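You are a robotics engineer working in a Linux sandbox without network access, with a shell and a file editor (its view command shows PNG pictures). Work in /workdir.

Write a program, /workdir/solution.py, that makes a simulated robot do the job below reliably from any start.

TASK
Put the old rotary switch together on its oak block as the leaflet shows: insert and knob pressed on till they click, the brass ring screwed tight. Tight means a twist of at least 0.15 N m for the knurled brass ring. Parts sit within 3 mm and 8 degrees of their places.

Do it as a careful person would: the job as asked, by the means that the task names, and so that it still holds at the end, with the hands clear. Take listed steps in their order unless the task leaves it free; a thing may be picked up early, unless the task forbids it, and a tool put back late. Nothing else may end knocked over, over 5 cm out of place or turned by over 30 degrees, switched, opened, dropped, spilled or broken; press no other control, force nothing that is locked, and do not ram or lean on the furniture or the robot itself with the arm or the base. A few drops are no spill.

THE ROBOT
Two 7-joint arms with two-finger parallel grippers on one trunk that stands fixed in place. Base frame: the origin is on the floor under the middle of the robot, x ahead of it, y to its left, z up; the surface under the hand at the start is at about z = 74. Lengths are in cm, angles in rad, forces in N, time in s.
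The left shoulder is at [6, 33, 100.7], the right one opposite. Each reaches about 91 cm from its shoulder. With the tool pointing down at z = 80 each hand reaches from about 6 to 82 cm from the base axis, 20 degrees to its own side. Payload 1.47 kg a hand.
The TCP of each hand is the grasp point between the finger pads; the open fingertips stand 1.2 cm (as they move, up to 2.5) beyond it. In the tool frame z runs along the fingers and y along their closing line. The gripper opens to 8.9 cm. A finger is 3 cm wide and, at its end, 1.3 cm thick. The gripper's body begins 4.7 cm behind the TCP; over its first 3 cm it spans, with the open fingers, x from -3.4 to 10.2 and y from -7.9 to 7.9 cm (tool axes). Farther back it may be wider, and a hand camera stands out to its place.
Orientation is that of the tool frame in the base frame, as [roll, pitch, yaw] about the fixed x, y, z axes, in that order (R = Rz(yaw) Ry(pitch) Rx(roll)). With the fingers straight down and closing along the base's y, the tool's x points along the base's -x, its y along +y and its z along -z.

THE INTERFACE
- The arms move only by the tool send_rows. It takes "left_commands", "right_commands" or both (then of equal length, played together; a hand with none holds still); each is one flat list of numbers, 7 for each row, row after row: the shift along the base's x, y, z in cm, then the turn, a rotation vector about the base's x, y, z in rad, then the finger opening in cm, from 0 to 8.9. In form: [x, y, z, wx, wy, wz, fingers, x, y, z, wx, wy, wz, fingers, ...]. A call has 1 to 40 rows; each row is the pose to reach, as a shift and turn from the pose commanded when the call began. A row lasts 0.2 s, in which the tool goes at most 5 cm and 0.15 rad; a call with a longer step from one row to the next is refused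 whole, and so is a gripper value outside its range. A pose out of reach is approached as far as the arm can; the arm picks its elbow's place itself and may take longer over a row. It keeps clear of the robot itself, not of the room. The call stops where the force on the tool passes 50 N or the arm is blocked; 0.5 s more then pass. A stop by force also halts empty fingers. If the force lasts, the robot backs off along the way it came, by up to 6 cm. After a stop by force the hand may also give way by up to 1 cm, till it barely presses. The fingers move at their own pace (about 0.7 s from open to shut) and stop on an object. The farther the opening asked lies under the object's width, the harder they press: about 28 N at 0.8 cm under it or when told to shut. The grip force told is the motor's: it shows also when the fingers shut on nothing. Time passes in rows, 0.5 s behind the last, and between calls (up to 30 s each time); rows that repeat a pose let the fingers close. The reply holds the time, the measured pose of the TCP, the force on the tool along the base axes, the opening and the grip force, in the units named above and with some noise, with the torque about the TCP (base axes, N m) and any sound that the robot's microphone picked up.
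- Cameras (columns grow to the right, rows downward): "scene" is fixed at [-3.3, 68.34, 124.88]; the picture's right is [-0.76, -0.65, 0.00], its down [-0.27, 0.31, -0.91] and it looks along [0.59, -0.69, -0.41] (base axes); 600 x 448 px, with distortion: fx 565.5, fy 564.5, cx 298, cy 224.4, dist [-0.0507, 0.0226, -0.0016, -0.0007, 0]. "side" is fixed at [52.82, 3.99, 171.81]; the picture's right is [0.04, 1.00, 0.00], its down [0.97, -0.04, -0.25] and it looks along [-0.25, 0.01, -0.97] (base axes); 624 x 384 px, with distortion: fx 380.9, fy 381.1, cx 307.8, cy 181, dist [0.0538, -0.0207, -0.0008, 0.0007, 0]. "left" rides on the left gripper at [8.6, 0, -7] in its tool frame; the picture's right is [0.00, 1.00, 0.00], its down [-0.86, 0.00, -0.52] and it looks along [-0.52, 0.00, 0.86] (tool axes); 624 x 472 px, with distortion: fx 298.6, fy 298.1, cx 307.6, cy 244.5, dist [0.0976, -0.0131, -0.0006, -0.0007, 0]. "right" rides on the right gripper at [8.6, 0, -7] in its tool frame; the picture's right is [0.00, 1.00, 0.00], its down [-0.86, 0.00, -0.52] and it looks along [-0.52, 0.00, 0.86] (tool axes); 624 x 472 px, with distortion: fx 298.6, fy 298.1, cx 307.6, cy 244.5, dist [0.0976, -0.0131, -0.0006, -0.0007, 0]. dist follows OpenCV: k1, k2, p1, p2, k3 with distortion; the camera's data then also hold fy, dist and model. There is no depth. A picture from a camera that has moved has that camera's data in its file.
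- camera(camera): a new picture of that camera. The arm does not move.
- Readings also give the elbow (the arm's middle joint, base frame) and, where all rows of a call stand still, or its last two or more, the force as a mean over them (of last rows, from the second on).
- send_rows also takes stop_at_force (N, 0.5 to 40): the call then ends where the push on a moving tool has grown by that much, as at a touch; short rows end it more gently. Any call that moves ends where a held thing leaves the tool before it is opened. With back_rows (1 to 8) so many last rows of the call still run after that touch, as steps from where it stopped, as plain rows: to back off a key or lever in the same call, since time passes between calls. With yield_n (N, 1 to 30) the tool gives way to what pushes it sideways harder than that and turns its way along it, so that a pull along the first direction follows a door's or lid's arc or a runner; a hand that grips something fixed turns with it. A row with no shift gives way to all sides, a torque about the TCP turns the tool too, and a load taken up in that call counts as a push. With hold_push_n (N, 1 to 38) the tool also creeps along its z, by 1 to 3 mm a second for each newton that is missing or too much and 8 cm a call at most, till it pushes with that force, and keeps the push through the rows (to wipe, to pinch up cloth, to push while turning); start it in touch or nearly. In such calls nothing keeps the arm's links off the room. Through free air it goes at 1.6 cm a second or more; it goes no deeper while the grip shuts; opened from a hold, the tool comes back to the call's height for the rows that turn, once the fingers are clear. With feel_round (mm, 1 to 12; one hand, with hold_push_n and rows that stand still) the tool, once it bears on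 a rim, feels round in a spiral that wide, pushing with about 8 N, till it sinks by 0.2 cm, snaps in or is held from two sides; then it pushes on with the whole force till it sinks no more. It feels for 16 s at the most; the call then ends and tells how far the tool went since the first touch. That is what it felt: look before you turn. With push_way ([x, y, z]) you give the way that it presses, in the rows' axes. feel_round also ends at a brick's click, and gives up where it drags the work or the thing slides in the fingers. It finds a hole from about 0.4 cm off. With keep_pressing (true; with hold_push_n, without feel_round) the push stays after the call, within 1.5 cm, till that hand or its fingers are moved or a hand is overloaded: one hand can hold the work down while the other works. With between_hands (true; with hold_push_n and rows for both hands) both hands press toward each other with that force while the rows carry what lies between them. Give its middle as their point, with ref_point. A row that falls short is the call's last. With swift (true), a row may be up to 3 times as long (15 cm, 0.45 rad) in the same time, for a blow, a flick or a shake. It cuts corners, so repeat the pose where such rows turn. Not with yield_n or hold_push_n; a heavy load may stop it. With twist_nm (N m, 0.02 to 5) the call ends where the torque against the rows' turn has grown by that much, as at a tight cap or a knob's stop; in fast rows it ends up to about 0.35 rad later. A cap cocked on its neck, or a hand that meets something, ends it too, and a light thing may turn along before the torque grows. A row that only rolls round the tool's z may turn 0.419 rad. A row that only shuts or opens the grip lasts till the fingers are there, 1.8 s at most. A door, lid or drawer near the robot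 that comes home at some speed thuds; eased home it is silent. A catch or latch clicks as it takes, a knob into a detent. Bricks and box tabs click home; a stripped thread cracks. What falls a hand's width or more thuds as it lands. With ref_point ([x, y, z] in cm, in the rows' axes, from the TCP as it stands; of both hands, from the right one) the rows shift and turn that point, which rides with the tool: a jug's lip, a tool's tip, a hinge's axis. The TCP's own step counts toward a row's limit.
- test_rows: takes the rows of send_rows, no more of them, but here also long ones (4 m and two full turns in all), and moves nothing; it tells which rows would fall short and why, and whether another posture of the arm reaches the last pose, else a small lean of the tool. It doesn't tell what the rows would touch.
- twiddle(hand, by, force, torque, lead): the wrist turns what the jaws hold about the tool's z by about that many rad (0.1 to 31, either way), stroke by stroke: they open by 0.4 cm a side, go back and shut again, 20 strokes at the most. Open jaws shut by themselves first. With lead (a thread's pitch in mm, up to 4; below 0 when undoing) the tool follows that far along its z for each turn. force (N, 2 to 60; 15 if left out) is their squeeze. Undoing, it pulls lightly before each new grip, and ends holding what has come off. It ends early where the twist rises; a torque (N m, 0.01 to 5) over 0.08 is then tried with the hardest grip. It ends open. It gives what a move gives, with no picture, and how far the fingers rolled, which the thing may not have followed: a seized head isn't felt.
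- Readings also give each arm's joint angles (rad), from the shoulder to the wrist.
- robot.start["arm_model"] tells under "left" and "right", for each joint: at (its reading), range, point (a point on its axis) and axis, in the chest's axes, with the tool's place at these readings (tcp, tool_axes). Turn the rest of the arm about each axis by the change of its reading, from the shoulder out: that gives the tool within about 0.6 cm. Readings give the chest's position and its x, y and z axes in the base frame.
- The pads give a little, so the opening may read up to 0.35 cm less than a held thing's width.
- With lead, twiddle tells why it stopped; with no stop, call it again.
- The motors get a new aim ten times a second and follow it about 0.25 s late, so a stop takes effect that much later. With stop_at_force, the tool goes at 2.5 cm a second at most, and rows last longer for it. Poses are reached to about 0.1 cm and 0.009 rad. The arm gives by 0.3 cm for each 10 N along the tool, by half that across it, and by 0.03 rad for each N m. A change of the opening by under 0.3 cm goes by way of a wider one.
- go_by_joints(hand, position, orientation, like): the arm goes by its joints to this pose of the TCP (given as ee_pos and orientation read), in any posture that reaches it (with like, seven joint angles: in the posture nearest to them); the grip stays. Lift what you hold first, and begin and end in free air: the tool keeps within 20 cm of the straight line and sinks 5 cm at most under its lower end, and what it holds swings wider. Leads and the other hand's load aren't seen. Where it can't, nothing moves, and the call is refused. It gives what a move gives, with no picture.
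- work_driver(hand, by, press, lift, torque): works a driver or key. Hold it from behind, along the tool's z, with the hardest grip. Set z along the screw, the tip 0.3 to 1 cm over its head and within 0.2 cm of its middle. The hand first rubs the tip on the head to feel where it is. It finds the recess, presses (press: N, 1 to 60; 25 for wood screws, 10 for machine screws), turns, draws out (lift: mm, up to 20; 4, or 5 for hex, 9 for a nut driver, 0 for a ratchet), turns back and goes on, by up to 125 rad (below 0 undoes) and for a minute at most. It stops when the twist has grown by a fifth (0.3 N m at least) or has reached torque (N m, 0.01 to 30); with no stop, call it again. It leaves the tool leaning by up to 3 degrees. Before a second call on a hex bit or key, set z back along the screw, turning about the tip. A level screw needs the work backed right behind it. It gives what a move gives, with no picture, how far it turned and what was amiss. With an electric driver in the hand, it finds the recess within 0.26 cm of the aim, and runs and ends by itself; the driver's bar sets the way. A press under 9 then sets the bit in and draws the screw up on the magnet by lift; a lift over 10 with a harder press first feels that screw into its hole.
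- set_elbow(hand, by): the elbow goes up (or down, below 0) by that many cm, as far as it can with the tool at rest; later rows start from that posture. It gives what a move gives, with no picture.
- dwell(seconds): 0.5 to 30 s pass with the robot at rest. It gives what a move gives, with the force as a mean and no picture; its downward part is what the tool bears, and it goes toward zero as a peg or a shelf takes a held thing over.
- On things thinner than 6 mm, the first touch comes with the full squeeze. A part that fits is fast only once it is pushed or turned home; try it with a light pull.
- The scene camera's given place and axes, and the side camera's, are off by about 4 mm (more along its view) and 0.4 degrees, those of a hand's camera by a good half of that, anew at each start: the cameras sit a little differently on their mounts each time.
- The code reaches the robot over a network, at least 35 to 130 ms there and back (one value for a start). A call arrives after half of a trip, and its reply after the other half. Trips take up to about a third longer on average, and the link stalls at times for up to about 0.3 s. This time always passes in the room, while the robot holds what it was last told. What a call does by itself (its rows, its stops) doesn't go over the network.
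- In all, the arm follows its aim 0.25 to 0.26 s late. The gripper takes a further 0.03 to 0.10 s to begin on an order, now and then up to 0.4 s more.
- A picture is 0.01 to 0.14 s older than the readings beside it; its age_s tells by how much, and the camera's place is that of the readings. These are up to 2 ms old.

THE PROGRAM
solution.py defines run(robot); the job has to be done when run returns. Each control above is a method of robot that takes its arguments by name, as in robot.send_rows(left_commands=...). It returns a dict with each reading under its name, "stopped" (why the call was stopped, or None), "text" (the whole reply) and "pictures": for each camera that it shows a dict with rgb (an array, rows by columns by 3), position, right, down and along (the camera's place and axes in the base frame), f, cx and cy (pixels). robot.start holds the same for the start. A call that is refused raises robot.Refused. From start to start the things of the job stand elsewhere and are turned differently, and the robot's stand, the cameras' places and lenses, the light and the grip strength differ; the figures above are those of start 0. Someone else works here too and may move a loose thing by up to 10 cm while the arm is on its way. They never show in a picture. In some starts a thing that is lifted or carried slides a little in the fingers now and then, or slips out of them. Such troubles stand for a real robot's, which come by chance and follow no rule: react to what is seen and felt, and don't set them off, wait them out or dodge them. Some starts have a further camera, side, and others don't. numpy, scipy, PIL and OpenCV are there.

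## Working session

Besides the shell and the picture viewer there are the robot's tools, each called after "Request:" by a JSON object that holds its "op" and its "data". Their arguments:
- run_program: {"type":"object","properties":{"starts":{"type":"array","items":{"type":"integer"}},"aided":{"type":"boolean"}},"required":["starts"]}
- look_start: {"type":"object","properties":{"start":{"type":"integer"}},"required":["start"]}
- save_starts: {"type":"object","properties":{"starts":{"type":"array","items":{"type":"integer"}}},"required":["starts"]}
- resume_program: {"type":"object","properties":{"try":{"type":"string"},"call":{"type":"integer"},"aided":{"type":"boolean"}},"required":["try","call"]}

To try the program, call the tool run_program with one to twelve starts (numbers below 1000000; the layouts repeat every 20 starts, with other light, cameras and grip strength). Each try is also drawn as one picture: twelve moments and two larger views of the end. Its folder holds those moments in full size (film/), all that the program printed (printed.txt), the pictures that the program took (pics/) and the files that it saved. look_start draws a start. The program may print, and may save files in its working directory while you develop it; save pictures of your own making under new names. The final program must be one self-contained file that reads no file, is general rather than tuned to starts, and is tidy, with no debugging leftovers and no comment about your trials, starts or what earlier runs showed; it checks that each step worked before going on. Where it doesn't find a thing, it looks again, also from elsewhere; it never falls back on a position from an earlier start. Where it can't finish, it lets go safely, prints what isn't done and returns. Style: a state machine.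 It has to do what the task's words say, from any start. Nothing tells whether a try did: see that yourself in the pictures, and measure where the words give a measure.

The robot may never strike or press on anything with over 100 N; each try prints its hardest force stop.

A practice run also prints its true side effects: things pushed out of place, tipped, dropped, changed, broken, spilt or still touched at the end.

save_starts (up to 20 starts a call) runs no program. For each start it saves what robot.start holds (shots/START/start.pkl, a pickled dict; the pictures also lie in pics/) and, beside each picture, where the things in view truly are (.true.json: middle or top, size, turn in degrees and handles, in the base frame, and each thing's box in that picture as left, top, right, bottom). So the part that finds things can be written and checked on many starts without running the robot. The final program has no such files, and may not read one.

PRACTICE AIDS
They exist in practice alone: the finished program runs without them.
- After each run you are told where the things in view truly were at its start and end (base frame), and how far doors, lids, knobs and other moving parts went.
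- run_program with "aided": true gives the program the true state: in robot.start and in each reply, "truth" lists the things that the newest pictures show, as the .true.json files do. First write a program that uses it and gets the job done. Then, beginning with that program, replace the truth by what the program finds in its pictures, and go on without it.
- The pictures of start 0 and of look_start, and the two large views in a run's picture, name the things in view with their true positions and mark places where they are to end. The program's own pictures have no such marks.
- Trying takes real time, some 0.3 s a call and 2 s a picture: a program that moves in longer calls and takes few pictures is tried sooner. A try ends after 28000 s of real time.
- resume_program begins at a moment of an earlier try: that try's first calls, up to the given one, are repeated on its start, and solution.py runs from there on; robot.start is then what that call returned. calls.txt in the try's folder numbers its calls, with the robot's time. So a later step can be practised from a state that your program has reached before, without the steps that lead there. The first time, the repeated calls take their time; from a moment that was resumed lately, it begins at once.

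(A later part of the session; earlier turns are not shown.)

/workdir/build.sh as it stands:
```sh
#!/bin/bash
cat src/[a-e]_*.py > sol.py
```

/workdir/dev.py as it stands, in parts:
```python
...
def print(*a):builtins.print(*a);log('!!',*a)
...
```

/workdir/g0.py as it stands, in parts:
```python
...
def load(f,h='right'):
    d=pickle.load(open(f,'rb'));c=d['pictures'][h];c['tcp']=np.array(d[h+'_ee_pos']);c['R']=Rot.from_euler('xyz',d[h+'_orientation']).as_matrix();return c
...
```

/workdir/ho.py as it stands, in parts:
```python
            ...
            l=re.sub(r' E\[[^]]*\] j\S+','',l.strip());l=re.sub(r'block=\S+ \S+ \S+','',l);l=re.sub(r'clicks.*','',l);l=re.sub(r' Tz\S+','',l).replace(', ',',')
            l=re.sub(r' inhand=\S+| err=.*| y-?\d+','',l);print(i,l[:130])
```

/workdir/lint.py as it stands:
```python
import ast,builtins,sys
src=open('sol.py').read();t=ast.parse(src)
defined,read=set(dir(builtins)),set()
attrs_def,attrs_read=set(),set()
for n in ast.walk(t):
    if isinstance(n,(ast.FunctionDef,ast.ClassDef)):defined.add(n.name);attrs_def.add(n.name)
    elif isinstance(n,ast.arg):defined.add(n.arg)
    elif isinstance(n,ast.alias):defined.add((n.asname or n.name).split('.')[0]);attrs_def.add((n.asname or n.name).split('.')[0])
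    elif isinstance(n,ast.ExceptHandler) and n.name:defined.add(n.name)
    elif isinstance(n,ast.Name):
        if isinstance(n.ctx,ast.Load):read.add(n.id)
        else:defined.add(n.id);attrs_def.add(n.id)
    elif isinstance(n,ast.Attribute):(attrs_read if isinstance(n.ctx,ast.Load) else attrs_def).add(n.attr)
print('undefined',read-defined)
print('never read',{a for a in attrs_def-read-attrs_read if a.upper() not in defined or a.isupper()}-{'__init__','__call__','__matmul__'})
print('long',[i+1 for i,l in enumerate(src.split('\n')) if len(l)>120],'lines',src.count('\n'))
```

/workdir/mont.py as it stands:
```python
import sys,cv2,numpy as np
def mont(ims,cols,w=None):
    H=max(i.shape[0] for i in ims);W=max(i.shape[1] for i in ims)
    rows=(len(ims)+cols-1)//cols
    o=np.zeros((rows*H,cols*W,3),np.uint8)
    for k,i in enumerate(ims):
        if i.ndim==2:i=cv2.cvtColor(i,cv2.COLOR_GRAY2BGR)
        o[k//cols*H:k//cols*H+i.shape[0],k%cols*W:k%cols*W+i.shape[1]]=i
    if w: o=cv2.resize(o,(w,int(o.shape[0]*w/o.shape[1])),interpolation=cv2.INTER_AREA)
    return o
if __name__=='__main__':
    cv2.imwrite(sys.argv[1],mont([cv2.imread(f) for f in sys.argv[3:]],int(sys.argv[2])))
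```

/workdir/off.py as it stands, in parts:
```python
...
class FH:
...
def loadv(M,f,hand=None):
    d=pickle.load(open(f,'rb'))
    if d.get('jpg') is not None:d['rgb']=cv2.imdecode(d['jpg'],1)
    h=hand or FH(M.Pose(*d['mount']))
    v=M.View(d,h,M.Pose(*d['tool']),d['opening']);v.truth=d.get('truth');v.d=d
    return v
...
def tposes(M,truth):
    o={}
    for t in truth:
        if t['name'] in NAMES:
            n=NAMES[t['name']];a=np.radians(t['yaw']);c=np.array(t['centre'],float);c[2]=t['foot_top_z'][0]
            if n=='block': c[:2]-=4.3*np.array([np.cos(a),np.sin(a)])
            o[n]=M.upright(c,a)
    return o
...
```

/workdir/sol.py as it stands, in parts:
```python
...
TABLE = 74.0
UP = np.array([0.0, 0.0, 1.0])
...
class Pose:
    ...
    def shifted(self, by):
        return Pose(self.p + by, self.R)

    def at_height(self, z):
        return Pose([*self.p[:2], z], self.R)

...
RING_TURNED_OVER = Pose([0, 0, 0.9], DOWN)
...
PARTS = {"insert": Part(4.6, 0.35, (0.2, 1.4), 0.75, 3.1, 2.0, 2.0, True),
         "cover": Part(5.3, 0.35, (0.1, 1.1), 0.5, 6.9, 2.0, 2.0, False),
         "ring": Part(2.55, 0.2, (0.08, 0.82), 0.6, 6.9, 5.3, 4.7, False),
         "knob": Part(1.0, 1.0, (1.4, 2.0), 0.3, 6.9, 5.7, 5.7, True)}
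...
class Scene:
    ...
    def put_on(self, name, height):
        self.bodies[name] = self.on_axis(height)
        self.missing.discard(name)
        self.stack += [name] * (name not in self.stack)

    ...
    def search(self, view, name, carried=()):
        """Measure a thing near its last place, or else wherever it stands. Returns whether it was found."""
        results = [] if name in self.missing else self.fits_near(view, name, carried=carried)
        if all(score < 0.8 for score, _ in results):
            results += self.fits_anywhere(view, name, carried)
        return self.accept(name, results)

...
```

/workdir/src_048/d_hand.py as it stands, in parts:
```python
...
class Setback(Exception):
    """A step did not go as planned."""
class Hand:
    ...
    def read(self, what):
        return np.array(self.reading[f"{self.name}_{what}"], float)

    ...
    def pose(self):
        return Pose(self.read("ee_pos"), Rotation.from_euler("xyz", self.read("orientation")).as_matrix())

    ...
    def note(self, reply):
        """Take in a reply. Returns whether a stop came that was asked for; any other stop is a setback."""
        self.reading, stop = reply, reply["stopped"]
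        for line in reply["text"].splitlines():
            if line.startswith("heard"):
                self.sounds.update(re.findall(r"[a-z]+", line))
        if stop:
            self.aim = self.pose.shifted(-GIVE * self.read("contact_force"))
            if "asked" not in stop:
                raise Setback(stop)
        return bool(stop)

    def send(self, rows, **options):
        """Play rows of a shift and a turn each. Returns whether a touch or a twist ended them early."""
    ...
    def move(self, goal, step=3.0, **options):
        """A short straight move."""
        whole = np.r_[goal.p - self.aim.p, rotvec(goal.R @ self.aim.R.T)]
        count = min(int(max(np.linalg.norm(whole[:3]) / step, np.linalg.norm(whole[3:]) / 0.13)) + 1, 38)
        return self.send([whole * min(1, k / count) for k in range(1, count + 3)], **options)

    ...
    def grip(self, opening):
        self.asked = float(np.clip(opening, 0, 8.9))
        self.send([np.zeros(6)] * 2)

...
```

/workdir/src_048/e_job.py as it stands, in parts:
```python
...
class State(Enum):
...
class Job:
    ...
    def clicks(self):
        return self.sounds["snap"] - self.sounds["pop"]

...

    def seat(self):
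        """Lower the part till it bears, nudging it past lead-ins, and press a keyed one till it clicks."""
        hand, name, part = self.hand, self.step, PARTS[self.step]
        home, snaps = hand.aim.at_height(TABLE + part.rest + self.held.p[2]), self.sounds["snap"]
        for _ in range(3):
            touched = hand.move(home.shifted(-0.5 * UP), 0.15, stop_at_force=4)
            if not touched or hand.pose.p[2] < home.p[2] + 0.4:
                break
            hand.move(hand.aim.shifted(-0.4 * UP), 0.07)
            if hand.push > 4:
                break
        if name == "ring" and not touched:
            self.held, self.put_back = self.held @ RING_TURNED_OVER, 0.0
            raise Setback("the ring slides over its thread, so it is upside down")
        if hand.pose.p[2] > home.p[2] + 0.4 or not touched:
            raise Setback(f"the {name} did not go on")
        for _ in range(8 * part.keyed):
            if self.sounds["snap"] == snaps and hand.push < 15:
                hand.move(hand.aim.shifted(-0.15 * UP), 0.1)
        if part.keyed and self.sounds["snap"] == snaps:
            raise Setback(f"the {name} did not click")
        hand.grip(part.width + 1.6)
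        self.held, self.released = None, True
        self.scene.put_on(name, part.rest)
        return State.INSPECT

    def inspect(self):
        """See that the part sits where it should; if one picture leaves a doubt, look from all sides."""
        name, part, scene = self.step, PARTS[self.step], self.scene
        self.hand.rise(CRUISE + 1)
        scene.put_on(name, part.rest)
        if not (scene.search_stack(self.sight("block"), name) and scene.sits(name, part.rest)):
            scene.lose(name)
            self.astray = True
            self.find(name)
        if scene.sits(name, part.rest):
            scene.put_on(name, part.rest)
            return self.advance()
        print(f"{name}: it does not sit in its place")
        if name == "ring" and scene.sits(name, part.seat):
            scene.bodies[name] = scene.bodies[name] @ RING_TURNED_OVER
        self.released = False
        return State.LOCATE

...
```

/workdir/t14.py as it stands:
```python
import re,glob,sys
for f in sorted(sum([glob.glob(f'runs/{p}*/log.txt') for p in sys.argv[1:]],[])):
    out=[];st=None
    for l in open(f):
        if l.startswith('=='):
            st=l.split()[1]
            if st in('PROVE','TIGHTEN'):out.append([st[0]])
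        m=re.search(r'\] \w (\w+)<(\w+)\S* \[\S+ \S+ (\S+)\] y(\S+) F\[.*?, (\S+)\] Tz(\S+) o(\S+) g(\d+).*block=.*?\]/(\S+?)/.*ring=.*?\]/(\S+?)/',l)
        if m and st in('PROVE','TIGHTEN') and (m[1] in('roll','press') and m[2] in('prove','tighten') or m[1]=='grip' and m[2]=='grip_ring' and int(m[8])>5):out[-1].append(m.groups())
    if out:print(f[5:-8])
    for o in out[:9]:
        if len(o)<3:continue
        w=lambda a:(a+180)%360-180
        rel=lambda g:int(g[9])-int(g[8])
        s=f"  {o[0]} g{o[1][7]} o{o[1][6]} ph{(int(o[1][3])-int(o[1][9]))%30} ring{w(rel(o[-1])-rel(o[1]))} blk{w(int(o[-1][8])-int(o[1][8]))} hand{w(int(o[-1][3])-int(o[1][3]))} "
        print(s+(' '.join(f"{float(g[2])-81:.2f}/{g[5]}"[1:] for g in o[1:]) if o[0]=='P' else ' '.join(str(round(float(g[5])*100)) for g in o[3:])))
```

Request:
{"op": "resume_program", "data": {"try": "049_start407", "call": 216, "aided": true}}

```text
start 407: the program ran to its end; ended at 426 s after 50 calls; force stops 0; side effects: none; picture: runs/057_start407/film.png
truly, at the start (base frame, cm): oak switch block middle [47.7, -9.1, 75.5], turned 65.0 degrees; round switch cover middle [46.6, -24.7, 75.3], turned -19.0 degrees; porcelain switch insert middle [41.4, 6.0, 76.4], turned -90.0 degrees; knurled brass ring middle [52.1, 4.0, 74.4], turned 2.0 degrees; cream wing knob middle [31.3, -1.5, 75.2], turned -6.0 degrees; switch leaflet middle [73.2, 5.9, 87.3], turned -94.0 degrees; two-hole fuse cover middle [40.0, 46.0, 75.8], turned -8.0 degrees; porcelain fuse cap middle [54.0, 49.0, 75.6], turned 90.0 degrees
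truly, at the end (base frame, cm): oak switch block middle [48.4, -9.7, 75.5], turned 53.0 degrees; round switch cover middle [45.8, -13.2, 77.4], turned -120.0 degrees; porcelain switch insert middle [45.8, -13.1, 78.5], turned -129.0 degrees; knurled brass ring middle [45.8, -13.1, 79.2], turned 105.0 degrees; cream wing knob middle [31.3, -1.5, 75.2], turned -6.0 degrees; switch leaflet middle [73.2, 5.9, 87.3], turned -94.0 degrees
press z 81.21 y 87 Fz 23.7 Tz -0.02 o 2.51 B 53.0 I-B 178 R-I -41 C-I 10
push z 81.21 y 80 Fz 21.1 Tz 0.16 o 2.51 B 53.0 I-B 178 R-I -47 C-I 10
push z 81.21 y 74 Fz 23.7 Tz 0.2 o 2.51 B 53.0 I-B 178 R-I -53 C-I 10
push z 81.21 y 67 Fz 21.5 Tz 0.18 o 2.51 B 53.0 I-B 178 R-I -60 C-I 10
push z 81.21 y 60 Fz 20.5 Tz 0.19 o 2.51 B 53.0 I-B 178 R-I -66 C-I 10
push z 81.21 y 53 Fz 22.9 Tz 0.21 o 2.51 B 53.0 I-B 178 R-I -72 C-I 10
push z 81.21 y 47 Fz 22.7 Tz 0.24 o 2.51 B 53.0 I-B 178 R-I -78 C-I 10
push z 81.2 y 40 Fz 22.7 Tz 0.22 o 2.51 B 53.0 I-B 178 R-I -84 C-I 10
push z 81.19 y 33 Fz 21.8 Tz 0.24 o 2.51 B 53.0 I-B 178 R-I -91 C-I 10
ease z 81.2 y 32 Fz -0.3 Tz 0.05 o 2.51 B 53.0 I-B 178 R-I -91 C-I 9
press z 81.2 y 97 Fz 22.6 Tz -0.01 o 2.54 B 53.0 I-B 178 R-I -91 C-I 9
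push z 81.19 y 90 Fz 20.0 Tz 0.23 o 2.54 B 53.0 I-B 178 R-I -95 C-I 9
push z 81.19 y 84 Fz 19.9 Tz 0.3 o 2.54 B 53.0 I-B 178 R-I -100 C-I 9
push z 81.19 y 77 Fz 20.5 Tz 0.31 o 2.54 B 53.0 I-B 178 R-I -106 C-I 9
push z 81.19 y 70 Fz 20.4 Tz 0.27 o 2.56 B 53.0 I-B 178 R-I -112 C-I 9
push z 81.19 y 63 Fz 19.9 Tz 0.26 o 2.56 B 53.0 I-B 178 R-I -117 C-I 9
push z 81.19 y 56 Fz 20.4 Tz 0.22 o 2.56 B 53.0 I-B 178 R-I -118 C-I 9
push z 81.19 y 49 Fz 21.7 Tz 0.16 o 2.56 B 53.0 I-B 178 R-I -118 C-I 9
push z 81.2 y 42 Fz 19.8 Tz 0.11 o 2.57 B 53.0 I-B 178 R-I -118 C-I 9
ease z 81.19 y 42 Fz 0.1 Tz -0.02 o 2.57 B 52.0 I-B 179 R-I -118 C-I 9
press z 81.21 y 100 Fz 22.6 Tz 0.0 o 2.52 B 53.0 I-B 179 R-I -119 C-I 8
push z 81.2 y 94 Fz 23.1 Tz 0.31 o 2.57 B 53.0 I-B 179 R-I -120 C-I 8
push z 81.21 y 87 Fz 23.9 Tz 0.24 o 2.57 B 53.0 I-B 179 R-I -123 C-I 8
push z 81.21 y 80 Fz 22.4 Tz 0.29 o 2.61 B 53.0 I-B 179 R-I -124 C-I 8
push z 81.21 y 73 Fz 20.3 Tz 0.14 o 2.61 B 53.0 I-B 179 R-I -124 C-I 8
push z 81.21 y 66 Fz 21.7 Tz 0.13 o 2.55 B 53.0 I-B 179 R-I -124 C-I 8
push z 81.22 y 59 Fz 21.2 Tz 0.29 o 2.55 B 53.0 I-B 179 R-I -125 C-I 8
push z 81.22 y 52 Fz 21.5 Tz 0.25 o 2.58 B 53.0 I-B 179 R-I -126 C-I 8
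push z 81.21 y 45 Fz 20.4 Tz 0.18 o 2.61 B 53.0 I-B 179 R-I -127 C-I 8
ease z 81.2 y 45 Fz 0.1 Tz 0.07 o 2.61 B 53.0 I-B 178 R-I -126 C-I 9
```

```bash
cd /workdir && cat > t24.py <<'EOF'
import re,glob,sys
for f in sorted(sum([glob.glob(f'runs/{p}*/log.txt') for p in sys.argv[1:]],[])):
    st=None;tot=0;last=None;hy=None;marks=[];first=None
    for l in open(f):
        if l.startswith('=='):
            n=l.split()
            if last is not None and n[1]!=st and n[1] in('TIGHTEN','PROVE','STRAIGHTEN'):marks.append(f"{n[1][0]}{tot:.0f}({float(n[-1])*360:.0f})")
            st=n[1]
        m=re.search(r'\] \w (\w+)<(\w+)\S* \[\S+ \S+ (\S+)\] y(\S+) F.* g(\d+).*block=.*?\]/(\S+?)/.*ring=\[\S+ \S+ (\S+)\]/(\S+?)/',l)
        if m and st in('SCREW','TIGHTEN','PROVE','STRAIGHTEN'):
            r=int(m[8])-int(m[6])
            if last is None:first=(r%360,m[7])
            else:
                d=(r-last+180)%360-180
                if m[1]=='roll' and m[2]=='screw' and d>20:d-=360
                tot-=d
            last=r
    print(f[5:-8],first,*marks)
EOF
python t24.py 049 046 042 041
```

```text
042_start129 (8, '79.3') T2062(2070) P2195(2250) T2195(2250) P2202(2430) S2201(2430)
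042_start208 (47, '79.3') T2070(2070) P2202(2250) T2203(2250) P2221(2430) S2221(2430)
042_start213 (95, '79.3') T2069(2070) P2174(2250) S2174(2250)
042_start214 (246, '79.3') T2070(2070) P2193(2250) S2193(2250)
046_start129 (102, '79.3') T2068(2070) P2184(2250) S2184(2250)
046_start208 None
046_start215 (259, '79.3') T2058(2070) P2200(2250) S2201(2250)
046_start216 (125, '79.3') T2069(2070) P2181(2250) S2182(2250)
046_start217 (246, '79.3') T2063(2070) P2183(2250) S2183(2250)
046_start218 (226, '79.3') T2066(2070) P2187(2250) S2187(2250)
049_start400 (189, '79.3') T2062(2070) P2194(2250) S2194(2250)
049_start401 (81, '79.3') T2068(2070) P2189(2250) S2189(2250)
049_start402 (4, '79.3') T2067(2070) P2178(2250) S2178(2250)
049_start403 (49, '79.3') T2061(2070) P2189(2250) S2189(2250)
049_start404 (7, '79.3') T2065(2070) P2187(2250) S2187(2250)
049_start405 (10, '79.3') T2068(2070) P2180(2250) S2181(2250)
049_start406 (286, '79.3') T2071(2070) P2198(2250) S2198(2250)
049_start407 (146, '79.3') T2069(2070) P2179(2250) S2179(2250)
049_start408 (40, '79.3') T2068(2070) P2190(2250) S2189(2250)
049_start409 (221, '79.3') T2069(2070) P2178(2250) S2179(2250)
049_start410 (11, '79.3') T2069(2070) P2173(2250) S2173(2250)
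049_start411 (242, '79.3') T2071(2070) P2204(2250) S2204(2250)
```

```bash
cd /workdir && cat off.py; grep -l calibrate t2*.py; head -50 t21.py
```

```text
import pickle,glob,sys,os
import numpy as np,cv2
from mont import mont
class FH:
    def __init__(s,m): s.mount=m;s.calibrated=False
def loadv(M,f,hand=None):
    d=pickle.load(open(f,'rb'))
    if d.get('jpg') is not None:d['rgb']=cv2.imdecode(d['jpg'],1)
    h=hand or FH(M.Pose(*d['mount']))
    v=M.View(d,h,M.Pose(*d['tool']),d['opening']);v.truth=d.get('truth');v.d=d
    return v
NAMES={'oak switch block':'block','porcelain switch insert':'insert','round switch cover':'cover','knurled brass ring':'ring','cream wing knob':'knob'}
def tposes(M,truth):
    o={}
    for t in truth:
        if t['name'] in NAMES:
            n=NAMES[t['name']];a=np.radians(t['yaw']);c=np.array(t['centre'],float);c[2]=t['foot_top_z'][0]
            if n=='block': c[:2]-=4.3*np.array([np.cos(a),np.sin(a)])
            o[n]=M.upright(c,a)
    return o
def draw(v,names,B,n=450,pad=16):
    u=np.vstack([v.outline(k,B)[1] for k in names])
    if not len(u): return np.zeros((n,n,3),np.uint8)
    lo=u.min(0);hi=u.max(0);m=(lo+hi)/2;k=n/((hi-lo).max()+pad)
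    A=np.array([[k,0,n/2-k*m[0]],[0,k,n/2-k*m[1]]])
    im=cv2.warpAffine(np.ascontiguousarray(v.rgb[...,::-1]),A,(n,n),flags=cv2.INTER_CUBIC)
    for q in u: cv2.circle(im,tuple(np.round((A@[*q,1])*8).astype(int).tolist()),9,(255,0,255),-1,cv2.LINE_AA,3)
    return im
import numpy as np,sol as M,itertools
np.set_printoptions(precision=2,suppress=True,linewidth=200)
b=M.Pose([45,0,76.7],M.DOWN);seen=set()
for g,w,f in M.regrips('cover',b):
    k=(round(g.lean,2),round(f,2),*g.inverse()(b.p).round(1)[[0,2]])
    if k not in seen:seen.add(k);print(k,g.p.round(2),w)
    if len(seen)>5:break
```

```bash
cd /workdir && cat > t25.py <<'EOF'
import numpy as np,sol as M,glob,pickle,sys
from off import *
np.set_printoptions(precision=2,suppress=True,linewidth=200)
res={4:[],6:[]}
for run in sorted(glob.glob('runs/049_*')):
    fs=sorted(glob.glob(run+'/v*.pkl'));D=[pickle.load(open(f,'rb')) for f in fs]
    cal=[i for i,d in enumerate(D) if 'calibrate' in d['who']]
    al=[i for i,d in enumerate(D) if d['who'].startswith('align')]
    h=D[al[0]]['hand'];cal=[i for i in cal if D[i]['hand']==h and i<al[0]][-6:]
    line=run[-3:]
    for n in (4,6):
        H=FH(M.Pose(*D[cal[0]]['mount']));V=[loadv(M,fs[i],H) for i in cal[:n]]
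        B={k:M.Pose(*p) for k,p in D[cal[-1]+1]['bodies'].items() if k not in D[cal[-1]+1]['missing']}
        B,q=M.fit(V,['block'],B,1.0,calibrate=True);H.calibrated=True
        E=[]
        for i in al:
            d=D[i]
            if d['hand']!=h or d['step'] not in('insert','knob'):continue
            v=loadv(M,fs[i],H);T=tposes(M,v.truth);name=d['step']
            if 'block' not in T or name not in T:continue
            b={k:M.Pose(*p) for k,p in d['bodies'].items() if k in d['stack']};b[name]=v.tool@M.Pose(*d['held'])
            b,q1=M.fit([v],[name],b,0.25,M.IN_HAND,v.tool.R);b,q2=M.fit([v],d['stack'],b,0.7)
            E.append(((b['block'].p-b[name].p)-(T['block'].p-T[name].p))[:2])
        E=np.array(E);e=np.linalg.norm(E[1::2],axis=1);res[n]+=list(e);line+=f"  n{n} q{q:.2f} {e}"
    print(line,flush=True)
for n in res:print(n,np.sqrt(np.mean(np.square(res[n]))).round(3),np.max(res[n]).round(3))
EOF
python t25.py
```

```text
400  n4 q0.99 [0.09 0.11]  n6 q0.99 [0.06 0.11]
401  n4 q0.99 [0.04 0.07]  n6 q0.99 [0.04 0.06]
402  n4 q0.98 [0.03 0.05]  n6 q0.97 [0.05 0.06]
403  n4 q0.99 [0.04 0.03]  n6 q0.99 [0.02 0.01]
404  n4 q0.99 [0.08 0.05]  n6 q0.99 [0.11 0.04]
405  n4 q0.99 [0.08 0.05]  n6 q0.99 [0.09 0.05]
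406  n4 q0.99 [0.18 0.1 ]  n6 q0.98 [0.12 0.09]
407  n4 q0.99 [0.17 0.06]  n6 q0.98 [0.16 0.06]
408  n4 q0.99 [0.02 0.1  0.09]  n6 q0.99 [0.01 0.07 0.1 ]
409  n4 q0.98 [0.07 0.1 ]  n6 q0.97 [0.08 0.06]
410  n4 q0.99 [0.03 0.07]  n6 q0.99 [0.02 0.07]
411  n4 q0.99 [0.07 0.03]  n6 q0.99 [0.06 0.02]
4 0.083 0.179
6 0.074 0.157
```

Request:
{"op": "run_program", "data": {"starts": [401,404,408,410,411,301,309,218], "aided": true}}

```text
start 401: the program ran to its end; ended at 193 s after 115 calls; force stops 0; side effects: switch insert is still touched; picture: runs/058_start401/film.png
truly, at the start (base frame, cm): oak switch block middle [42.5, -4.0, 75.5], turned -29.0 degrees; round switch cover middle [41.9, -17.8, 75.3], turned -92.0 degrees; porcelain switch insert middle [38.7, 8.3, 76.4], turned -94.0 degrees; knurled brass ring middle [30.0, 0.0, 74.4], turned 71.0 degrees; cream wing knob middle [30.9, -14.9, 75.2], turned 178.0 degrees; switch leaflet middle [68.9, 8.2, 87.3], turned -94.0 degrees
truly, at the end (base frame, cm): oak switch block middle [50.2, 11.3, 75.6], turned -9.0 degrees; round switch cover middle [41.9, -17.8, 75.3], turned -92.0 degrees; porcelain switch insert middle [45.9, 12.0, 78.5], turned -10.0 degrees; knurled brass ring middle [30.0, 0.0, 74.4], turned 71.0 degrees; cream wing knob middle [30.9, -14.9, 75.2], turned 178.0 degrees; switch leaflet middle [68.9, 8.2, 87.3], turned -94.0 degrees; two-hole fuse cover middle [35.0, 56.0, 75.8], turned -8.0 degrees
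insert: stopped in row 2 (right hand): it sank and bears again, or is held from two sides; the commanded pose is now the measured one
insert: the block is not under the hand
insert: found no footing for the insert
insert: found no footing for the insert
insert: found no footing for the insert
insert: found no footing for the insert
insert: found no footing for the insert
insert: found no footing for the insert
insert: found no footing for the insert
insert: found no footing for the insert
insert: found no footing for the insert
insert: found no footing for the insert
insert: found no footing for the insert
insert: found no footing for the insert
letting go: found no footing for the insert
letting go: found no footing for the insert
letting go: found no footing for the insert
Not done: insert, cover, ring, screw, knob, check
sounds {'heard': 1, 'snap': 1} real 312 sim 193.1 pics 15

start 404: the program ran to its end; ended at 212 s after 118 calls; force stops 0; side effects: switch insert is still touched; picture: runs/058_start404/film.png
truly, at the start (base frame, cm): oak switch block middle [53.2, -14.9, 75.5], turned -80.0 degrees; round switch cover middle [42.0, -36.2, 75.3], turned -94.0 degrees; porcelain switch insert middle [36.2, -7.8, 76.4], turned -18.0 degrees; knurled brass ring middle [36.3, 6.7, 74.4], turned 171.0 degrees; cream wing knob middle [41.4, -16.7, 75.2], turned 142.0 degrees; switch leaflet middle [72.8, -8.0, 87.3], turned -100.0 degrees
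truly, at the end (base frame, cm): oak switch block middle [49.7, 5.9, 75.6], turned 26.0 degrees; round switch cover middle [42.0, -36.2, 75.3], turned -94.0 degrees; porcelain switch insert middle [45.9, 4.0, 78.5], turned 25.0 degrees; knurled brass ring middle [36.3, 6.7, 74.4], turned 171.0 degrees; cream wing knob middle [41.4, -16.7, 75.2], turned 142.0 degrees; switch leaflet middle [72.8, -8.0, 87.3], turned -100.0 degrees; two-hole fuse cover middle [40.0, 41.0, 75.8], turned -8.0 degrees; porcelain fuse cap middle [54.0, 44.0, 75.6], turned 90.0 degrees; slate fuse board middle [44.0, 62.0, 77.1], turned -92.0 degrees
insert: stopped in row 2 (right hand): it sank and bears again, or is held from two sides; the commanded pose is now the measured one
insert: the block is not under the hand
insert: found no footing for the insert
insert: found no footing for the insert
insert: found no footing for the insert
insert: found no footing for the insert
insert: found no footing for the insert
insert: found no footing for the insert
insert: found no footing for the insert
insert: found no footing for the insert
insert: found no footing for the insert
insert: found no footing for the insert
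insert: found no footing for the insert
insert: found no footing for the insert
letting go: found no footing for the insert
letting go: found no footing for the insert
letting go: found no footing for the insert
Not done: insert, cover, ring, screw, knob, check
sounds {'heard': 1, 'snap': 1} real 339 sim 211.7 pics 16

start 408: the program ran to its end; ended at 515 s after 313 calls; force stops 0; side effects: none; picture: runs/058_start408/film.png
truly, at the start (base frame, cm): oak switch block middle [38.9, -19.6, 75.5], turned 52.0 degrees; round switch cover middle [46.6, 1.2, 75.3], turned 136.0 degrees; porcelain switch insert middle [38.3, 13.8, 76.4], turned -161.0 degrees; knurled brass ring middle [57.4, 21.6, 74.4], turned -32.0 degrees; cream wing knob middle [38.7, 0.2, 75.2], turned -114.0 degrees; switch leaflet middle [72.6, 8.3, 87.3], turned -87.0 degrees
truly, at the end (base frame, cm): oak switch block middle [38.7, -19.2, 75.5], turned 46.0 degrees; round switch cover middle [35.7, -22.3, 77.4], turned 164.0 degrees; porcelain switch insert middle [35.7, -22.2, 78.5], turned 46.0 degrees; knurled brass ring middle [35.7, -22.2, 79.2], turned -85.0 degrees; cream wing knob middle [35.7, -22.2, 81.0], turned -133.0 degrees; two-hole fuse cover middle [40.0, 61.0, 75.8], turned -8.0 degrees
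The switch is put together.
sounds {'heard': 3, 'snap': 3, 'pop': 1} real 738 sim 515.3 pics 58

start 410: the program ran to its end; ended at 404 s after 190 calls; force stops 0; side effects: switch insert is still touched; picture: runs/058_start410/film.png
truly, at the start (base frame, cm): oak switch block middle [35.2, -3.7, 75.5], turned 163.0 degrees; round switch cover middle [28.5, -18.2, 75.3], turned 52.0 degrees; porcelain switch insert middle [52.9, 12.6, 76.4], turned 77.0 degrees; knurled brass ring middle [44.9, -18.7, 74.4], turned 39.0 degrees; cream wing knob middle [52.2, -18.3, 75.2], turned 146.0 degrees; switch leaflet middle [71.0, -4.8, 87.3], turned -86.0 degrees
truly, at the end (base frame, cm): oak switch block middle [49.7, 2.3, 75.6], turned 31.0 degrees; round switch cover middle [28.5, -18.2, 75.3], turned 52.0 degrees; porcelain switch insert middle [46.0, 0.1, 78.5], turned -149.0 degrees; knurled brass ring middle [44.9, -18.7, 74.4], turned 39.0 degrees; cream wing knob middle [52.2, -18.3, 75.2], turned 146.0 degrees; switch leaflet middle [71.0, -4.8, 87.3], turned -86.0 degrees; two-hole fuse cover middle [40.0, 51.0, 75.8], turned -8.0 degrees
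insert: stopped in row 2 (right hand): it sank and bears again, or is held from two sides; the commanded pose is now the measured one
insert: the block is not under the hand
insert: found no footing for the insert
insert: found no footing for the insert
insert: found no footing for the insert
insert: found no footing for the insert
insert: found no footing for the insert
insert: found no footing for the insert
insert: found no footing for the insert
insert: found no footing for the insert
insert: found no footing for the insert
insert: found no footing for the insert
insert: found no footing for the insert
insert: found no footing for the insert
letting go: found no footing for the insert
letting go: found no footing for the insert
letting go: found no footing for the insert
Not done: insert, cover, ring, screw, knob, check
sounds {'heard': 1, 'snap': 1} real 718 sim 404.4 pics 31

start 411: the program ran to its end; ended at 233 s after 128 calls; force stops 0; side effects: switch insert is still touched; picture: runs/058_start411/film.png
truly, at the start (base frame, cm): oak switch block middle [39.4, -37.8, 75.5], turned -130.0 degrees; round switch cover middle [53.1, -19.1, 75.3], turned -27.0 degrees; porcelain switch insert middle [41.6, -15.6, 76.4], turned -44.0 degrees; knurled brass ring middle [47.9, -7.2, 74.4], turned 8.0 degrees; cream wing knob middle [66.2, -32.2, 75.2], turned 37.0 degrees; switch leaflet middle [73.1, -3.1, 87.3], turned -98.0 degrees
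truly, at the end (base frame, cm): oak switch block middle [41.9, 5.0, 75.6], turned 164.0 degrees; round switch cover middle [53.1, -19.1, 75.3], turned -27.0 degrees; porcelain switch insert middle [46.1, 3.9, 78.5], turned -16.0 degrees; knurled brass ring middle [47.9, -7.2, 74.4], turned 8.0 degrees; cream wing knob middle [66.2, -32.2, 75.2], turned 37.0 degrees; switch leaflet middle [73.1, -3.1, 87.3], turned -98.0 degrees; two-hole fuse cover middle [40.0, 41.0, 75.8], turned -8.0 degrees; porcelain fuse cap middle [54.0, 44.0, 75.6], turned 90.0 degrees
insert: stopped in row 2 (right hand): it sank and bears again, or is held from two sides; the commanded pose is now the measured one
insert: the block is not under the hand
insert: found no footing for the insert
insert: found no footing for the insert
insert: found no footing for the insert
insert: found no footing for the insert
insert: found no footing for the insert
insert: found no footing for the insert
insert: found no footing for the insert
insert: found no footing for the insert
insert: found no footing for the insert
insert: found no footing for the insert
insert: found no footing for the insert
insert: found no footing for the insert
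letting go: found no footing for the insert
letting go: found no footing for the insert
letting go: found no footing for the insert
Not done: insert, cover, ring, screw, knob, check
sounds {'heard': 1, 'snap': 1} real 398 sim 232.7 pics 17

start 301: the program ran to its end; ended at 229 s after 141 calls; force stops 0; side effects: switch insert is still touched; picture: runs/058_start301/film.png
truly, at the start (base frame, cm): oak switch block middle [42.5, -4.0, 75.5], turned -29.0 degrees; round switch cover middle [41.9, -17.8, 75.3], turned -92.0 degrees; porcelain switch insert middle [38.7, 8.3, 76.4], turned -94.0 degrees; knurled brass ring middle [30.0, -0.1, 74.4], turned 71.0 degrees; cream wing knob middle [30.9, -14.9, 75.2], turned 178.0 degrees; switch leaflet middle [68.9, 8.2, 87.3], turned -94.0 degrees
truly, at the end (base frame, cm): oak switch block middle [50.3, 12.5, 75.6], turned 7.0 degrees; round switch cover middle [41.9, -17.8, 75.3], turned -92.0 degrees; porcelain switch insert middle [46.0, 12.0, 78.5], turned 7.0 degrees; knurled brass ring middle [30.0, -0.1, 74.4], turned 71.0 degrees; cream wing knob middle [30.9, -14.9, 75.2], turned 178.0 degrees; switch leaflet middle [68.9, 8.2, 87.3], turned -94.0 degrees; two-hole fuse cover middle [35.0, 56.0, 75.8], turned -8.0 degrees; porcelain fuse cap middle [49.0, 59.0, 75.6], turned 90.0 degrees
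insert: stopped in row 6 (right hand): the held thing left the tool; the commanded pose is now the measured one
insert: stopped in row 2 (right hand): it sank and bears again, or is held from two sides; the commanded pose is now the measured one
insert: found no footing for the insert
insert: found no footing for the insert
insert: found no footing for the insert
insert: found no footing for the insert
insert: found no footing for the insert
insert: found no footing for the insert
insert: found no footing for the insert
insert: found no footing for the insert
insert: found no footing for the insert
insert: found no footing for the insert
insert: found no footing for the insert
insert: found no footing for the insert
letting go: found no footing for the insert
letting go: found no footing for the insert
letting go: found no footing for the insert
Not done: insert, cover, ring, screw, knob, check
sounds {'heard': 1, 'snap': 1} real 372 sim 229.5 pics 23

start 309: the program ran to its end; ended at 310 s after 155 calls; force stops 0; side effects: switch insert is still touched; picture: runs/058_start309/film.png
truly, at the start (base frame, cm): oak switch block middle [53.3, 4.1, 75.5], turned -139.0 degrees; round switch cover middle [39.1, -5.8, 75.3], turned -75.0 degrees; porcelain switch insert middle [37.2, 3.8, 76.4], turned 124.0 degrees; knurled brass ring middle [31.4, -11.6, 74.4], turned -177.0 degrees; cream wing knob middle [30.7, -0.3, 75.2], turned 97.0 degrees; switch leaflet middle [74.5, -8.2, 87.3], turned -95.0 degrees; two-hole fuse cover middle [40.0, 51.0, 75.8], turned -8.0 degrees
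truly, at the end (base frame, cm): oak switch block middle [49.4, 9.4, 75.6], turned -37.0 degrees; round switch cover middle [39.1, -5.8, 75.3], turned -75.0 degrees; porcelain switch insert middle [46.0, 12.0, 78.5], turned 143.0 degrees; knurled brass ring middle [31.4, -11.6, 74.4], turned -177.0 degrees; cream wing knob middle [30.7, -0.3, 75.2], turned 97.0 degrees; switch leaflet middle [74.7, -8.2, 87.3], turned -96.0 degrees; two-hole fuse cover middle [40.0, 51.0, 75.8], turned -8.0 degrees; porcelain fuse cap middle [54.0, 54.0, 75.6], turned 90.0 degrees
insert: stopped in row 2 (left hand): it sank and bears again, or is held from two sides; the commanded pose is now the measured one
insert: the block is not under the hand
insert: found no footing for the insert
insert: found no footing for the insert
insert: found no footing for the insert
insert: found no footing for the insert
insert: found no footing for the insert
insert: found no footing for the insert
insert: found no footing for the insert
insert: found no footing for the insert
insert: found no footing for the insert
insert: found no footing for the insert
insert: found no footing for the insert
insert: found no footing for the insert
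letting go: found no footing for the insert
letting go: found no footing for the insert
letting go: found no footing for the insert
Not done: insert, cover, ring, screw, knob, check
sounds {'heard': 1, 'snap': 1} real 542 sim 309.7 pics 23

start 218: the program ran to its end; ended at 239 s after 135 calls; force stops 0; side effects: switch insert is still touched; picture: runs/058_start218/film.png
truly, at the start (base frame, cm): oak switch block middle [43.5, -15.7, 75.5], turned 73.0 degrees; round switch cover middle [31.7, -15.2, 75.3], turned 77.0 degrees; porcelain switch insert middle [37.5, 23.5, 76.4], turned 135.0 degrees; knurled brass ring middle [35.0, 7.9, 74.4], turned 155.0 degrees; cream wing knob middle [47.5, 8.3, 75.2], turned 3.0 degrees; switch leaflet middle [69.5, -2.7, 87.3], turned -94.0 degrees; oil can middle [85.0, -36.9, 83.3], turned -100.0 degrees
truly, at the end (base frame, cm): oak switch block middle [42.8, 2.8, 75.6], turned 139.0 degrees; round switch cover middle [31.7, -15.2, 75.3], turned 77.0 degrees; porcelain switch insert middle [46.0, -0.1, 78.5], turned 139.0 degrees; knurled brass ring middle [35.0, 7.9, 74.4], turned 155.0 degrees; cream wing knob middle [47.5, 8.3, 75.2], turned 3.0 degrees; switch leaflet middle [69.5, -2.7, 87.3], turned -94.0 degrees
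insert: stopped in row 2 (left hand): it sank and bears again, or is held from two sides; the commanded pose is now the measured one
insert: found no footing for the insert
insert: found no footing for the insert
insert: found no footing for the insert
insert: found no footing for the insert
insert: found no footing for the insert
insert: found no footing for the insert
insert: found no footing for the insert
insert: found no footing for the insert
insert: found no footing for the insert
insert: found no footing for the insert
insert: found no footing for the insert
insert: found no footing for the insert
insert: found no footing for the insert
letting go: found no footing for the insert
letting go: found no footing for the insert
letting go: found no footing for the insert
Not done: insert, cover, ring, screw, knob, check
sounds {'heard': 1, 'snap': 1} real 433 sim 238.7 pics 17
```

```bash
cd /workdir && for s in 401 404 410 411 309 218 408; do echo == $s; awk '/^MISS/{f=1} f&&/\] [lr] /{print} /^!!|== INSPECT/{f=0}' runs/058_start$s/log.txt | grep -vE 'settle|<_s' | sed -E 's/ E\[[^]]*\]//; s/, /,/g; s/ j-?[0-9.]+//; s/ inhand=\S+//; s/stopped in row[^:]*://; s/ Tz\S+//; s/ y-?[0-9]+//; s/ o[0-9.]+ g[0-9]+//' | cut -c1-230 | tail -4; done; python t14.py 058 | cut -c1-200;python t24.py 058_start408
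```

```text
== 401
  [76] r move<seat [38.58,-1.63,79.81] F[0.2,-0.6,-0.9] block=[38.74,-1.92,74.0]/-29/0 insert=[38.6,-1.7,77.1]/-30/0 |  the force on the tool changed by as much as was asked
  [78] r move<seat [38.6,-1.61,79.81] F[-1.4,-2.1,6.9] block=[38.74,-1.92,74.0]/-29/0 insert=[38.6,-1.7,77.1]/-30/0 
== 404
  [76] r move<seat [52.37,-10.43,79.7] F[0.5,-0.6,0.1] block=[52.45,-10.67,74.0]/-80/0 insert=[52.4,-10.4,77.1]/-80/0 |  the force on the tool changed by as much as was asked
  [78] r move<seat [52.34,-10.49,79.68] F[-2.7,-1.0,6.4] block=[52.45,-10.67,74.0]/-80/0 insert=[52.4,-10.4,77.1]/-80/0 
== 410
  [79] r move<seat [39.36,-5.18,80.14] F[-1.3,0.2,0.3] block=[39.31,-4.96,74.0]/163/0 insert=[39.4,-5.2,77.1]/-17/0 |  the force on the tool changed by as much as was asked
  [82] r move<seat [39.4,-5.16,80.13] F[-2.7,-2.1,9.8] block=[39.41,-4.96,74.0]/163/0 insert=[39.4,-5.2,77.1]/-17/0 
== 411
  [87] r move<seat [42.35,-34.43,79.77] F[0.0,0.0,0.0] block=[42.16,-34.51,74.0]/-130/0 insert=[42.5,-34.4,77.1]/51/0 |  the force on the tool changed by as much as was asked
  [89] r move<seat [42.38,-34.42,79.77] F[-3.8,0.4,9.6] block=[42.16,-34.51,74.0]/-130/0 insert=[42.5,-34.4,77.1]/51/0 
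== 309
  [79] l move<seat [56.37,6.81,79.78] F[0.2,-0.1,-0.6] block=[56.55,6.92,74.0]/-139/0 insert=[56.3,6.8,77.1]/41/0 |  the force on the tool changed by as much as was asked
  [81] l move<seat [56.38,6.81,79.77] F[-0.4,-0.4,6.4] block=[56.55,6.92,74.0]/-139/0 insert=[56.3,6.8,77.1]/41/0 
== 218
  [96] l move<seat [42.03,-19.88,79.74] F[0.1,0.0,0.5] block=[42.24,-19.81,74.0]/73/0 insert=[42.0,-19.9,77.1]/72/0 |  the force on the tool changed by as much as was asked
  [98] l move<seat [42.03,-19.91,79.73] F[-1.1,1.5,5.6] block=[42.24,-19.81,74.0]/73/0 insert=[42.0,-19.9,77.1]/72/0 
== 408
  [96] r move<seat [35.97,-23.11,78.79] F[0.1,-0.3,-0.3] block=[36.05,-23.19,74.0]/52/0 insert=[36.0,-23.1,76.0]/52/0 | heard: snap  the force on the tool changed by as much as was asked
  [97] r grip<seat [36.09,-23.08,78.79] F[0.0,0.2,0.6] block=[36.05,-23.09,74.0]/52/0 insert=[36.0,-23.1,76.0]/52/0 
  [476] r move<seat [35.73,-22.22,83.28] F[-0.7,0.5,-1.4] block=[35.71,-22.29,74.0]/46/0 knob=[35.7,-22.2,79.7]/-133/0 | heard: snap,pop  the force on the tool changed by as much as was asked
  [477] r grip<seat [35.74,-22.21,83.36] F[-0.9,-0.2,0.2] block=[35.71,-22.29,74.0]/46/0 knob=[35.7,-22.3,79.7]/-133/0 
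058_start408
  T g23 o2.6 ph24 ring-138 blk-1 hand-148 2 3 4 7 8 7 6 9 11 11 12 16 11 7 9 12 18 18 14 20 18 22 29
  P g23 o2.56 ph20 ring0 blk0 hand-9 .65/0.0 .62/-0.07 .57/-0.01 .53/0.09 .49/0.21 .47/0.18
058_start408 (274, '79.3') T2067(2070) P2205(2250) S2205(2250)
```

```bash
cd /workdir && for s in 401 404 410 411 309 218; do grep -m1 'sank and' runs/058_start$s/log.txt | sed -E 's/ E\[[^]]*\]//; s/, /,/g; s/ j-?[0-9.]+//; s/ inhand=\S+//; s/stopped in row[^:]*://; s/ Tz\S+//; s/ y-?[0-9]+//; s/ o[0-9.]+ g[0-9]+//' | cut -c1-330; done; awk '/^MISS/{f=1} f&&/\] [lr] /{print} /^!!|== INSPECT/{f=0}' runs/058_start408/log.txt | grep -vE 'settle|<_s' | sed -E 's/ E\[[^]]*\]//; s/, /,/g; s/ j-?[0-9.]+//; s/ inhand=\S+//; s/stopped in row[^:]*://; s/ Tz\S+//; s/ y-?[0-9]+//; s/ o[0-9.]+ g[0-9]+//' | cut -c1-200; grep 'roll<tighten' runs/058_start408/log.txt | tail -3 | sed -E 's/ E\[[^]]*\]//; s/, /,/g; s/ insert=\S+//' | cut -c1-200
```

```text
  [84] r seat<_s [38.79,-2.05,78.71] F[0.2,-0.8,1.6] block=[38.8,-2.08,74.0]/-28/0 insert=[38.8,-2.1,76.0]/-29/0 | the right tool went since the first touch: [0.2,-0.43,-1.08] heard: snap  it sank and bears again,or is held from two sides
  [83] r seat<_s [52.25,-10.79,78.61] F[0.3,-0.2,0.2] block=[52.28,-10.78,74.0]/-79/0 insert=[52.3,-10.8,76.0]/-80/0 | the right tool went since the first touch: [-0.11,-0.34,-1.08] heard: snap  it sank and bears again,or is held from two sides
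  [85] r seat<_s [39.39,-5.19,79.06] F[1.2,0.2,0.8] block=[39.39,-5.23,74.0]/162/0 insert=[39.4,-5.2,76.0]/-17/0 | the right tool went since the first touch: [-0.03,-0.03,-1.08] heard: snap  it sank and bears again,or is held from two sides
  [94] r seat<_s [42.02,-34.29,78.66] F[-1.0,-0.3,0.8] block=[42.11,-34.26,74.0]/-129/0 insert=[42.2,-34.3,76.0]/51/0 | the right tool went since the first touch: [-0.36,0.14,-1.08] heard: snap  it sank and bears again,or is held from two sides
  [88] l seat<_s [56.7,6.82,78.69] F[0.1,-0.7,0.5] block=[56.65,6.82,74.0]/-139/0 insert=[56.7,6.8,76.0]/41/0 | the left tool went since the first touch: [0.34,0.0,-1.08] heard: snap  it sank and bears again,or is held from two sides
  [104] l seat<_s [42.5,-19.89,78.64] F[-0.4,0.2,0.8] block=[42.47,-19.89,74.0]/72/0 insert=[42.5,-19.9,76.0]/72/0 | the left tool went since the first touch: [0.48,0.0,-1.08] heard: snap  it sank and bears again,or is held from two sides
  [89] r move<seat [36.04,-23.11,79.83] F[-0.9,-0.1,0.6] block=[36.25,-22.99,74.0]/52/0 insert=[36.0,-23.1,77.1]/52/0 |  the force on the tool changed by as much as was asked
  [91] r move<seat [36.07,-23.02,79.75] F[1.9,-0.6,2.9] block=[36.25,-22.99,74.0]/52/0 insert=[36.1,-23.0,77.0]/52/0 
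  [92] r move<seat [35.98,-23.0,79.76] F[0.7,-0.3,0.0] block=[36.15,-22.99,74.0]/52/0 insert=[36.0,-23.0,77.0]/52/0 |  the force on the tool changed by as much as was asked
  [94] r move<seat [36.02,-23.0,79.2] F[-0.2,-0.7,-0.8] block=[35.99,-23.04,74.0]/51/0 insert=[36.1,-23.0,76.4]/52/0 
  [96] r move<seat [35.97,-23.11,78.79] F[0.1,-0.3,-0.3] block=[36.05,-23.19,74.0]/52/0 insert=[36.0,-23.1,76.0]/52/0 | heard: snap  the force on the tool changed by as much as was asked
  [97] r grip<seat [36.09,-23.08,78.79] F[0.0,0.2,0.6] block=[36.05,-23.09,74.0]/52/0 insert=[36.0,-23.1,76.0]/52/0 
  [476] r move<seat [35.73,-22.22,83.28] F[-0.7,0.5,-1.4] block=[35.71,-22.29,74.0]/46/0 knob=[35.7,-22.2,79.7]/-133/0 | heard: snap,pop  the force on the tool changed by as much as was asked
  [477] r grip<seat [35.74,-22.21,83.36] F[-0.9,-0.2,0.2] block=[35.71,-22.29,74.0]/46/0 knob=[35.7,-22.3,79.7]/-133/0 
  [405] r roll<tighten [36.35,-22.29,81.21] y-160 F[-4.2,-2.3,23.5] Tz0.18 o2.52 g23 j-0.0 block=[36.42,-22.2,74.0]/48/0 ring=[36.4,-22.3,78.7]/-56/0 
  [406] r roll<tighten [36.35,-22.28,81.21] y-166 F[-0.5,0.3,19.7] Tz0.22 o2.52 g23 j0.1 block=[36.42,-22.2,74.0]/48/0 ring=[36.4,-22.2,78.7]/-61/0 
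  [409] r roll<tighten [36.39,-22.24,81.2] y172 F[-3.4,-1.7,22.0] Tz0.29 o2.52 g23 j0.4 block=[36.42,-22.3,74.0]/48/0 ring=[36.4,-22.2,78.7]/-83/0 
```

```bash
cd /workdir && python - <<'EOF'
f='src/e_job.py';s=open(f).read()
a=s.index('    def seat(self):');b=s.index('    def inspect(self):')
s=s[:a]+'''    def lower(self):
        """Lower the part till it bears, nudging it past lead-ins and, for a keyed one, feeling round for them."""
        hand, name, part = self.hand, self.step, PARTS[self.step]
        home = hand.aim.at_height(TABLE + part.rest + self.held.p[2])
        for _ in range(3):
            touched = hand.move(home.shifted(-0.5 * UP), 0.15, stop_at_force=4)
            if not touched or hand.pose.p[2] < home.p[2] + 0.4:
                break
            hand.move(hand.aim.shifted(-0.4 * UP), 0.07)
            if hand.push > 4:
                break
        if part.keyed and hand.pose.p[2] > home.p[2] + 0.4:
            hand.send([np.zeros(6)] * 2, hold_push_n=10, feel_round=3)
        if name == "ring" and not touched:
            self.held, self.put_back = self.held @ RING_TURNED_OVER, 0.0
            raise Setback("the ring slides over its thread, so it is upside down")
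        if hand.pose.p[2] > home.p[2] + 0.4 or not touched:
            raise Setback(f"the {name} did not go on")

    def seat(self):
        """Put the part on and press a keyed one till it clicks. After a click it is fast and must not be lifted."""
        hand, name, part, snaps = self.hand, self.step, PARTS[self.step], self.sounds["snap"]
        try:
            self.lower()
            for _ in range(8 * part.keyed):
                if self.sounds["snap"] == snaps and hand.push < 15:
                    hand.move(hand.aim.shifted(-0.15 * UP), 0.1)
        except Setback:
            if not part.keyed or self.sounds["snap"] == snaps:
                raise
        if part.keyed and self.sounds["snap"] == snaps:
            raise Setback(f"the {name} did not click")
        hand.grip(part.width + 1.6)
        self.held, self.released = None, True
        self.scene.put_on(name, part.rest)
        return State.INSPECT

'''+s[b:]
open(f,'w').write(s)
f='src/d_hand.py';s=open(f).read()
a='''            if "asked" not in stop:'''
assert s.count(a)==1
s=s.replace(a,'''            if not re.search("asked|sank", stop):''')
open(f,'w').write(s)
EOF
./build.sh; python lint.py; ./mk.sh miss.py; find runs -name 'v*.pkl' -delete; find runs -type d -name pics -prune -exec rm -rf {} +
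```

```text
undefined set()
never read {'CHECK'}
long [] lines 1543
```

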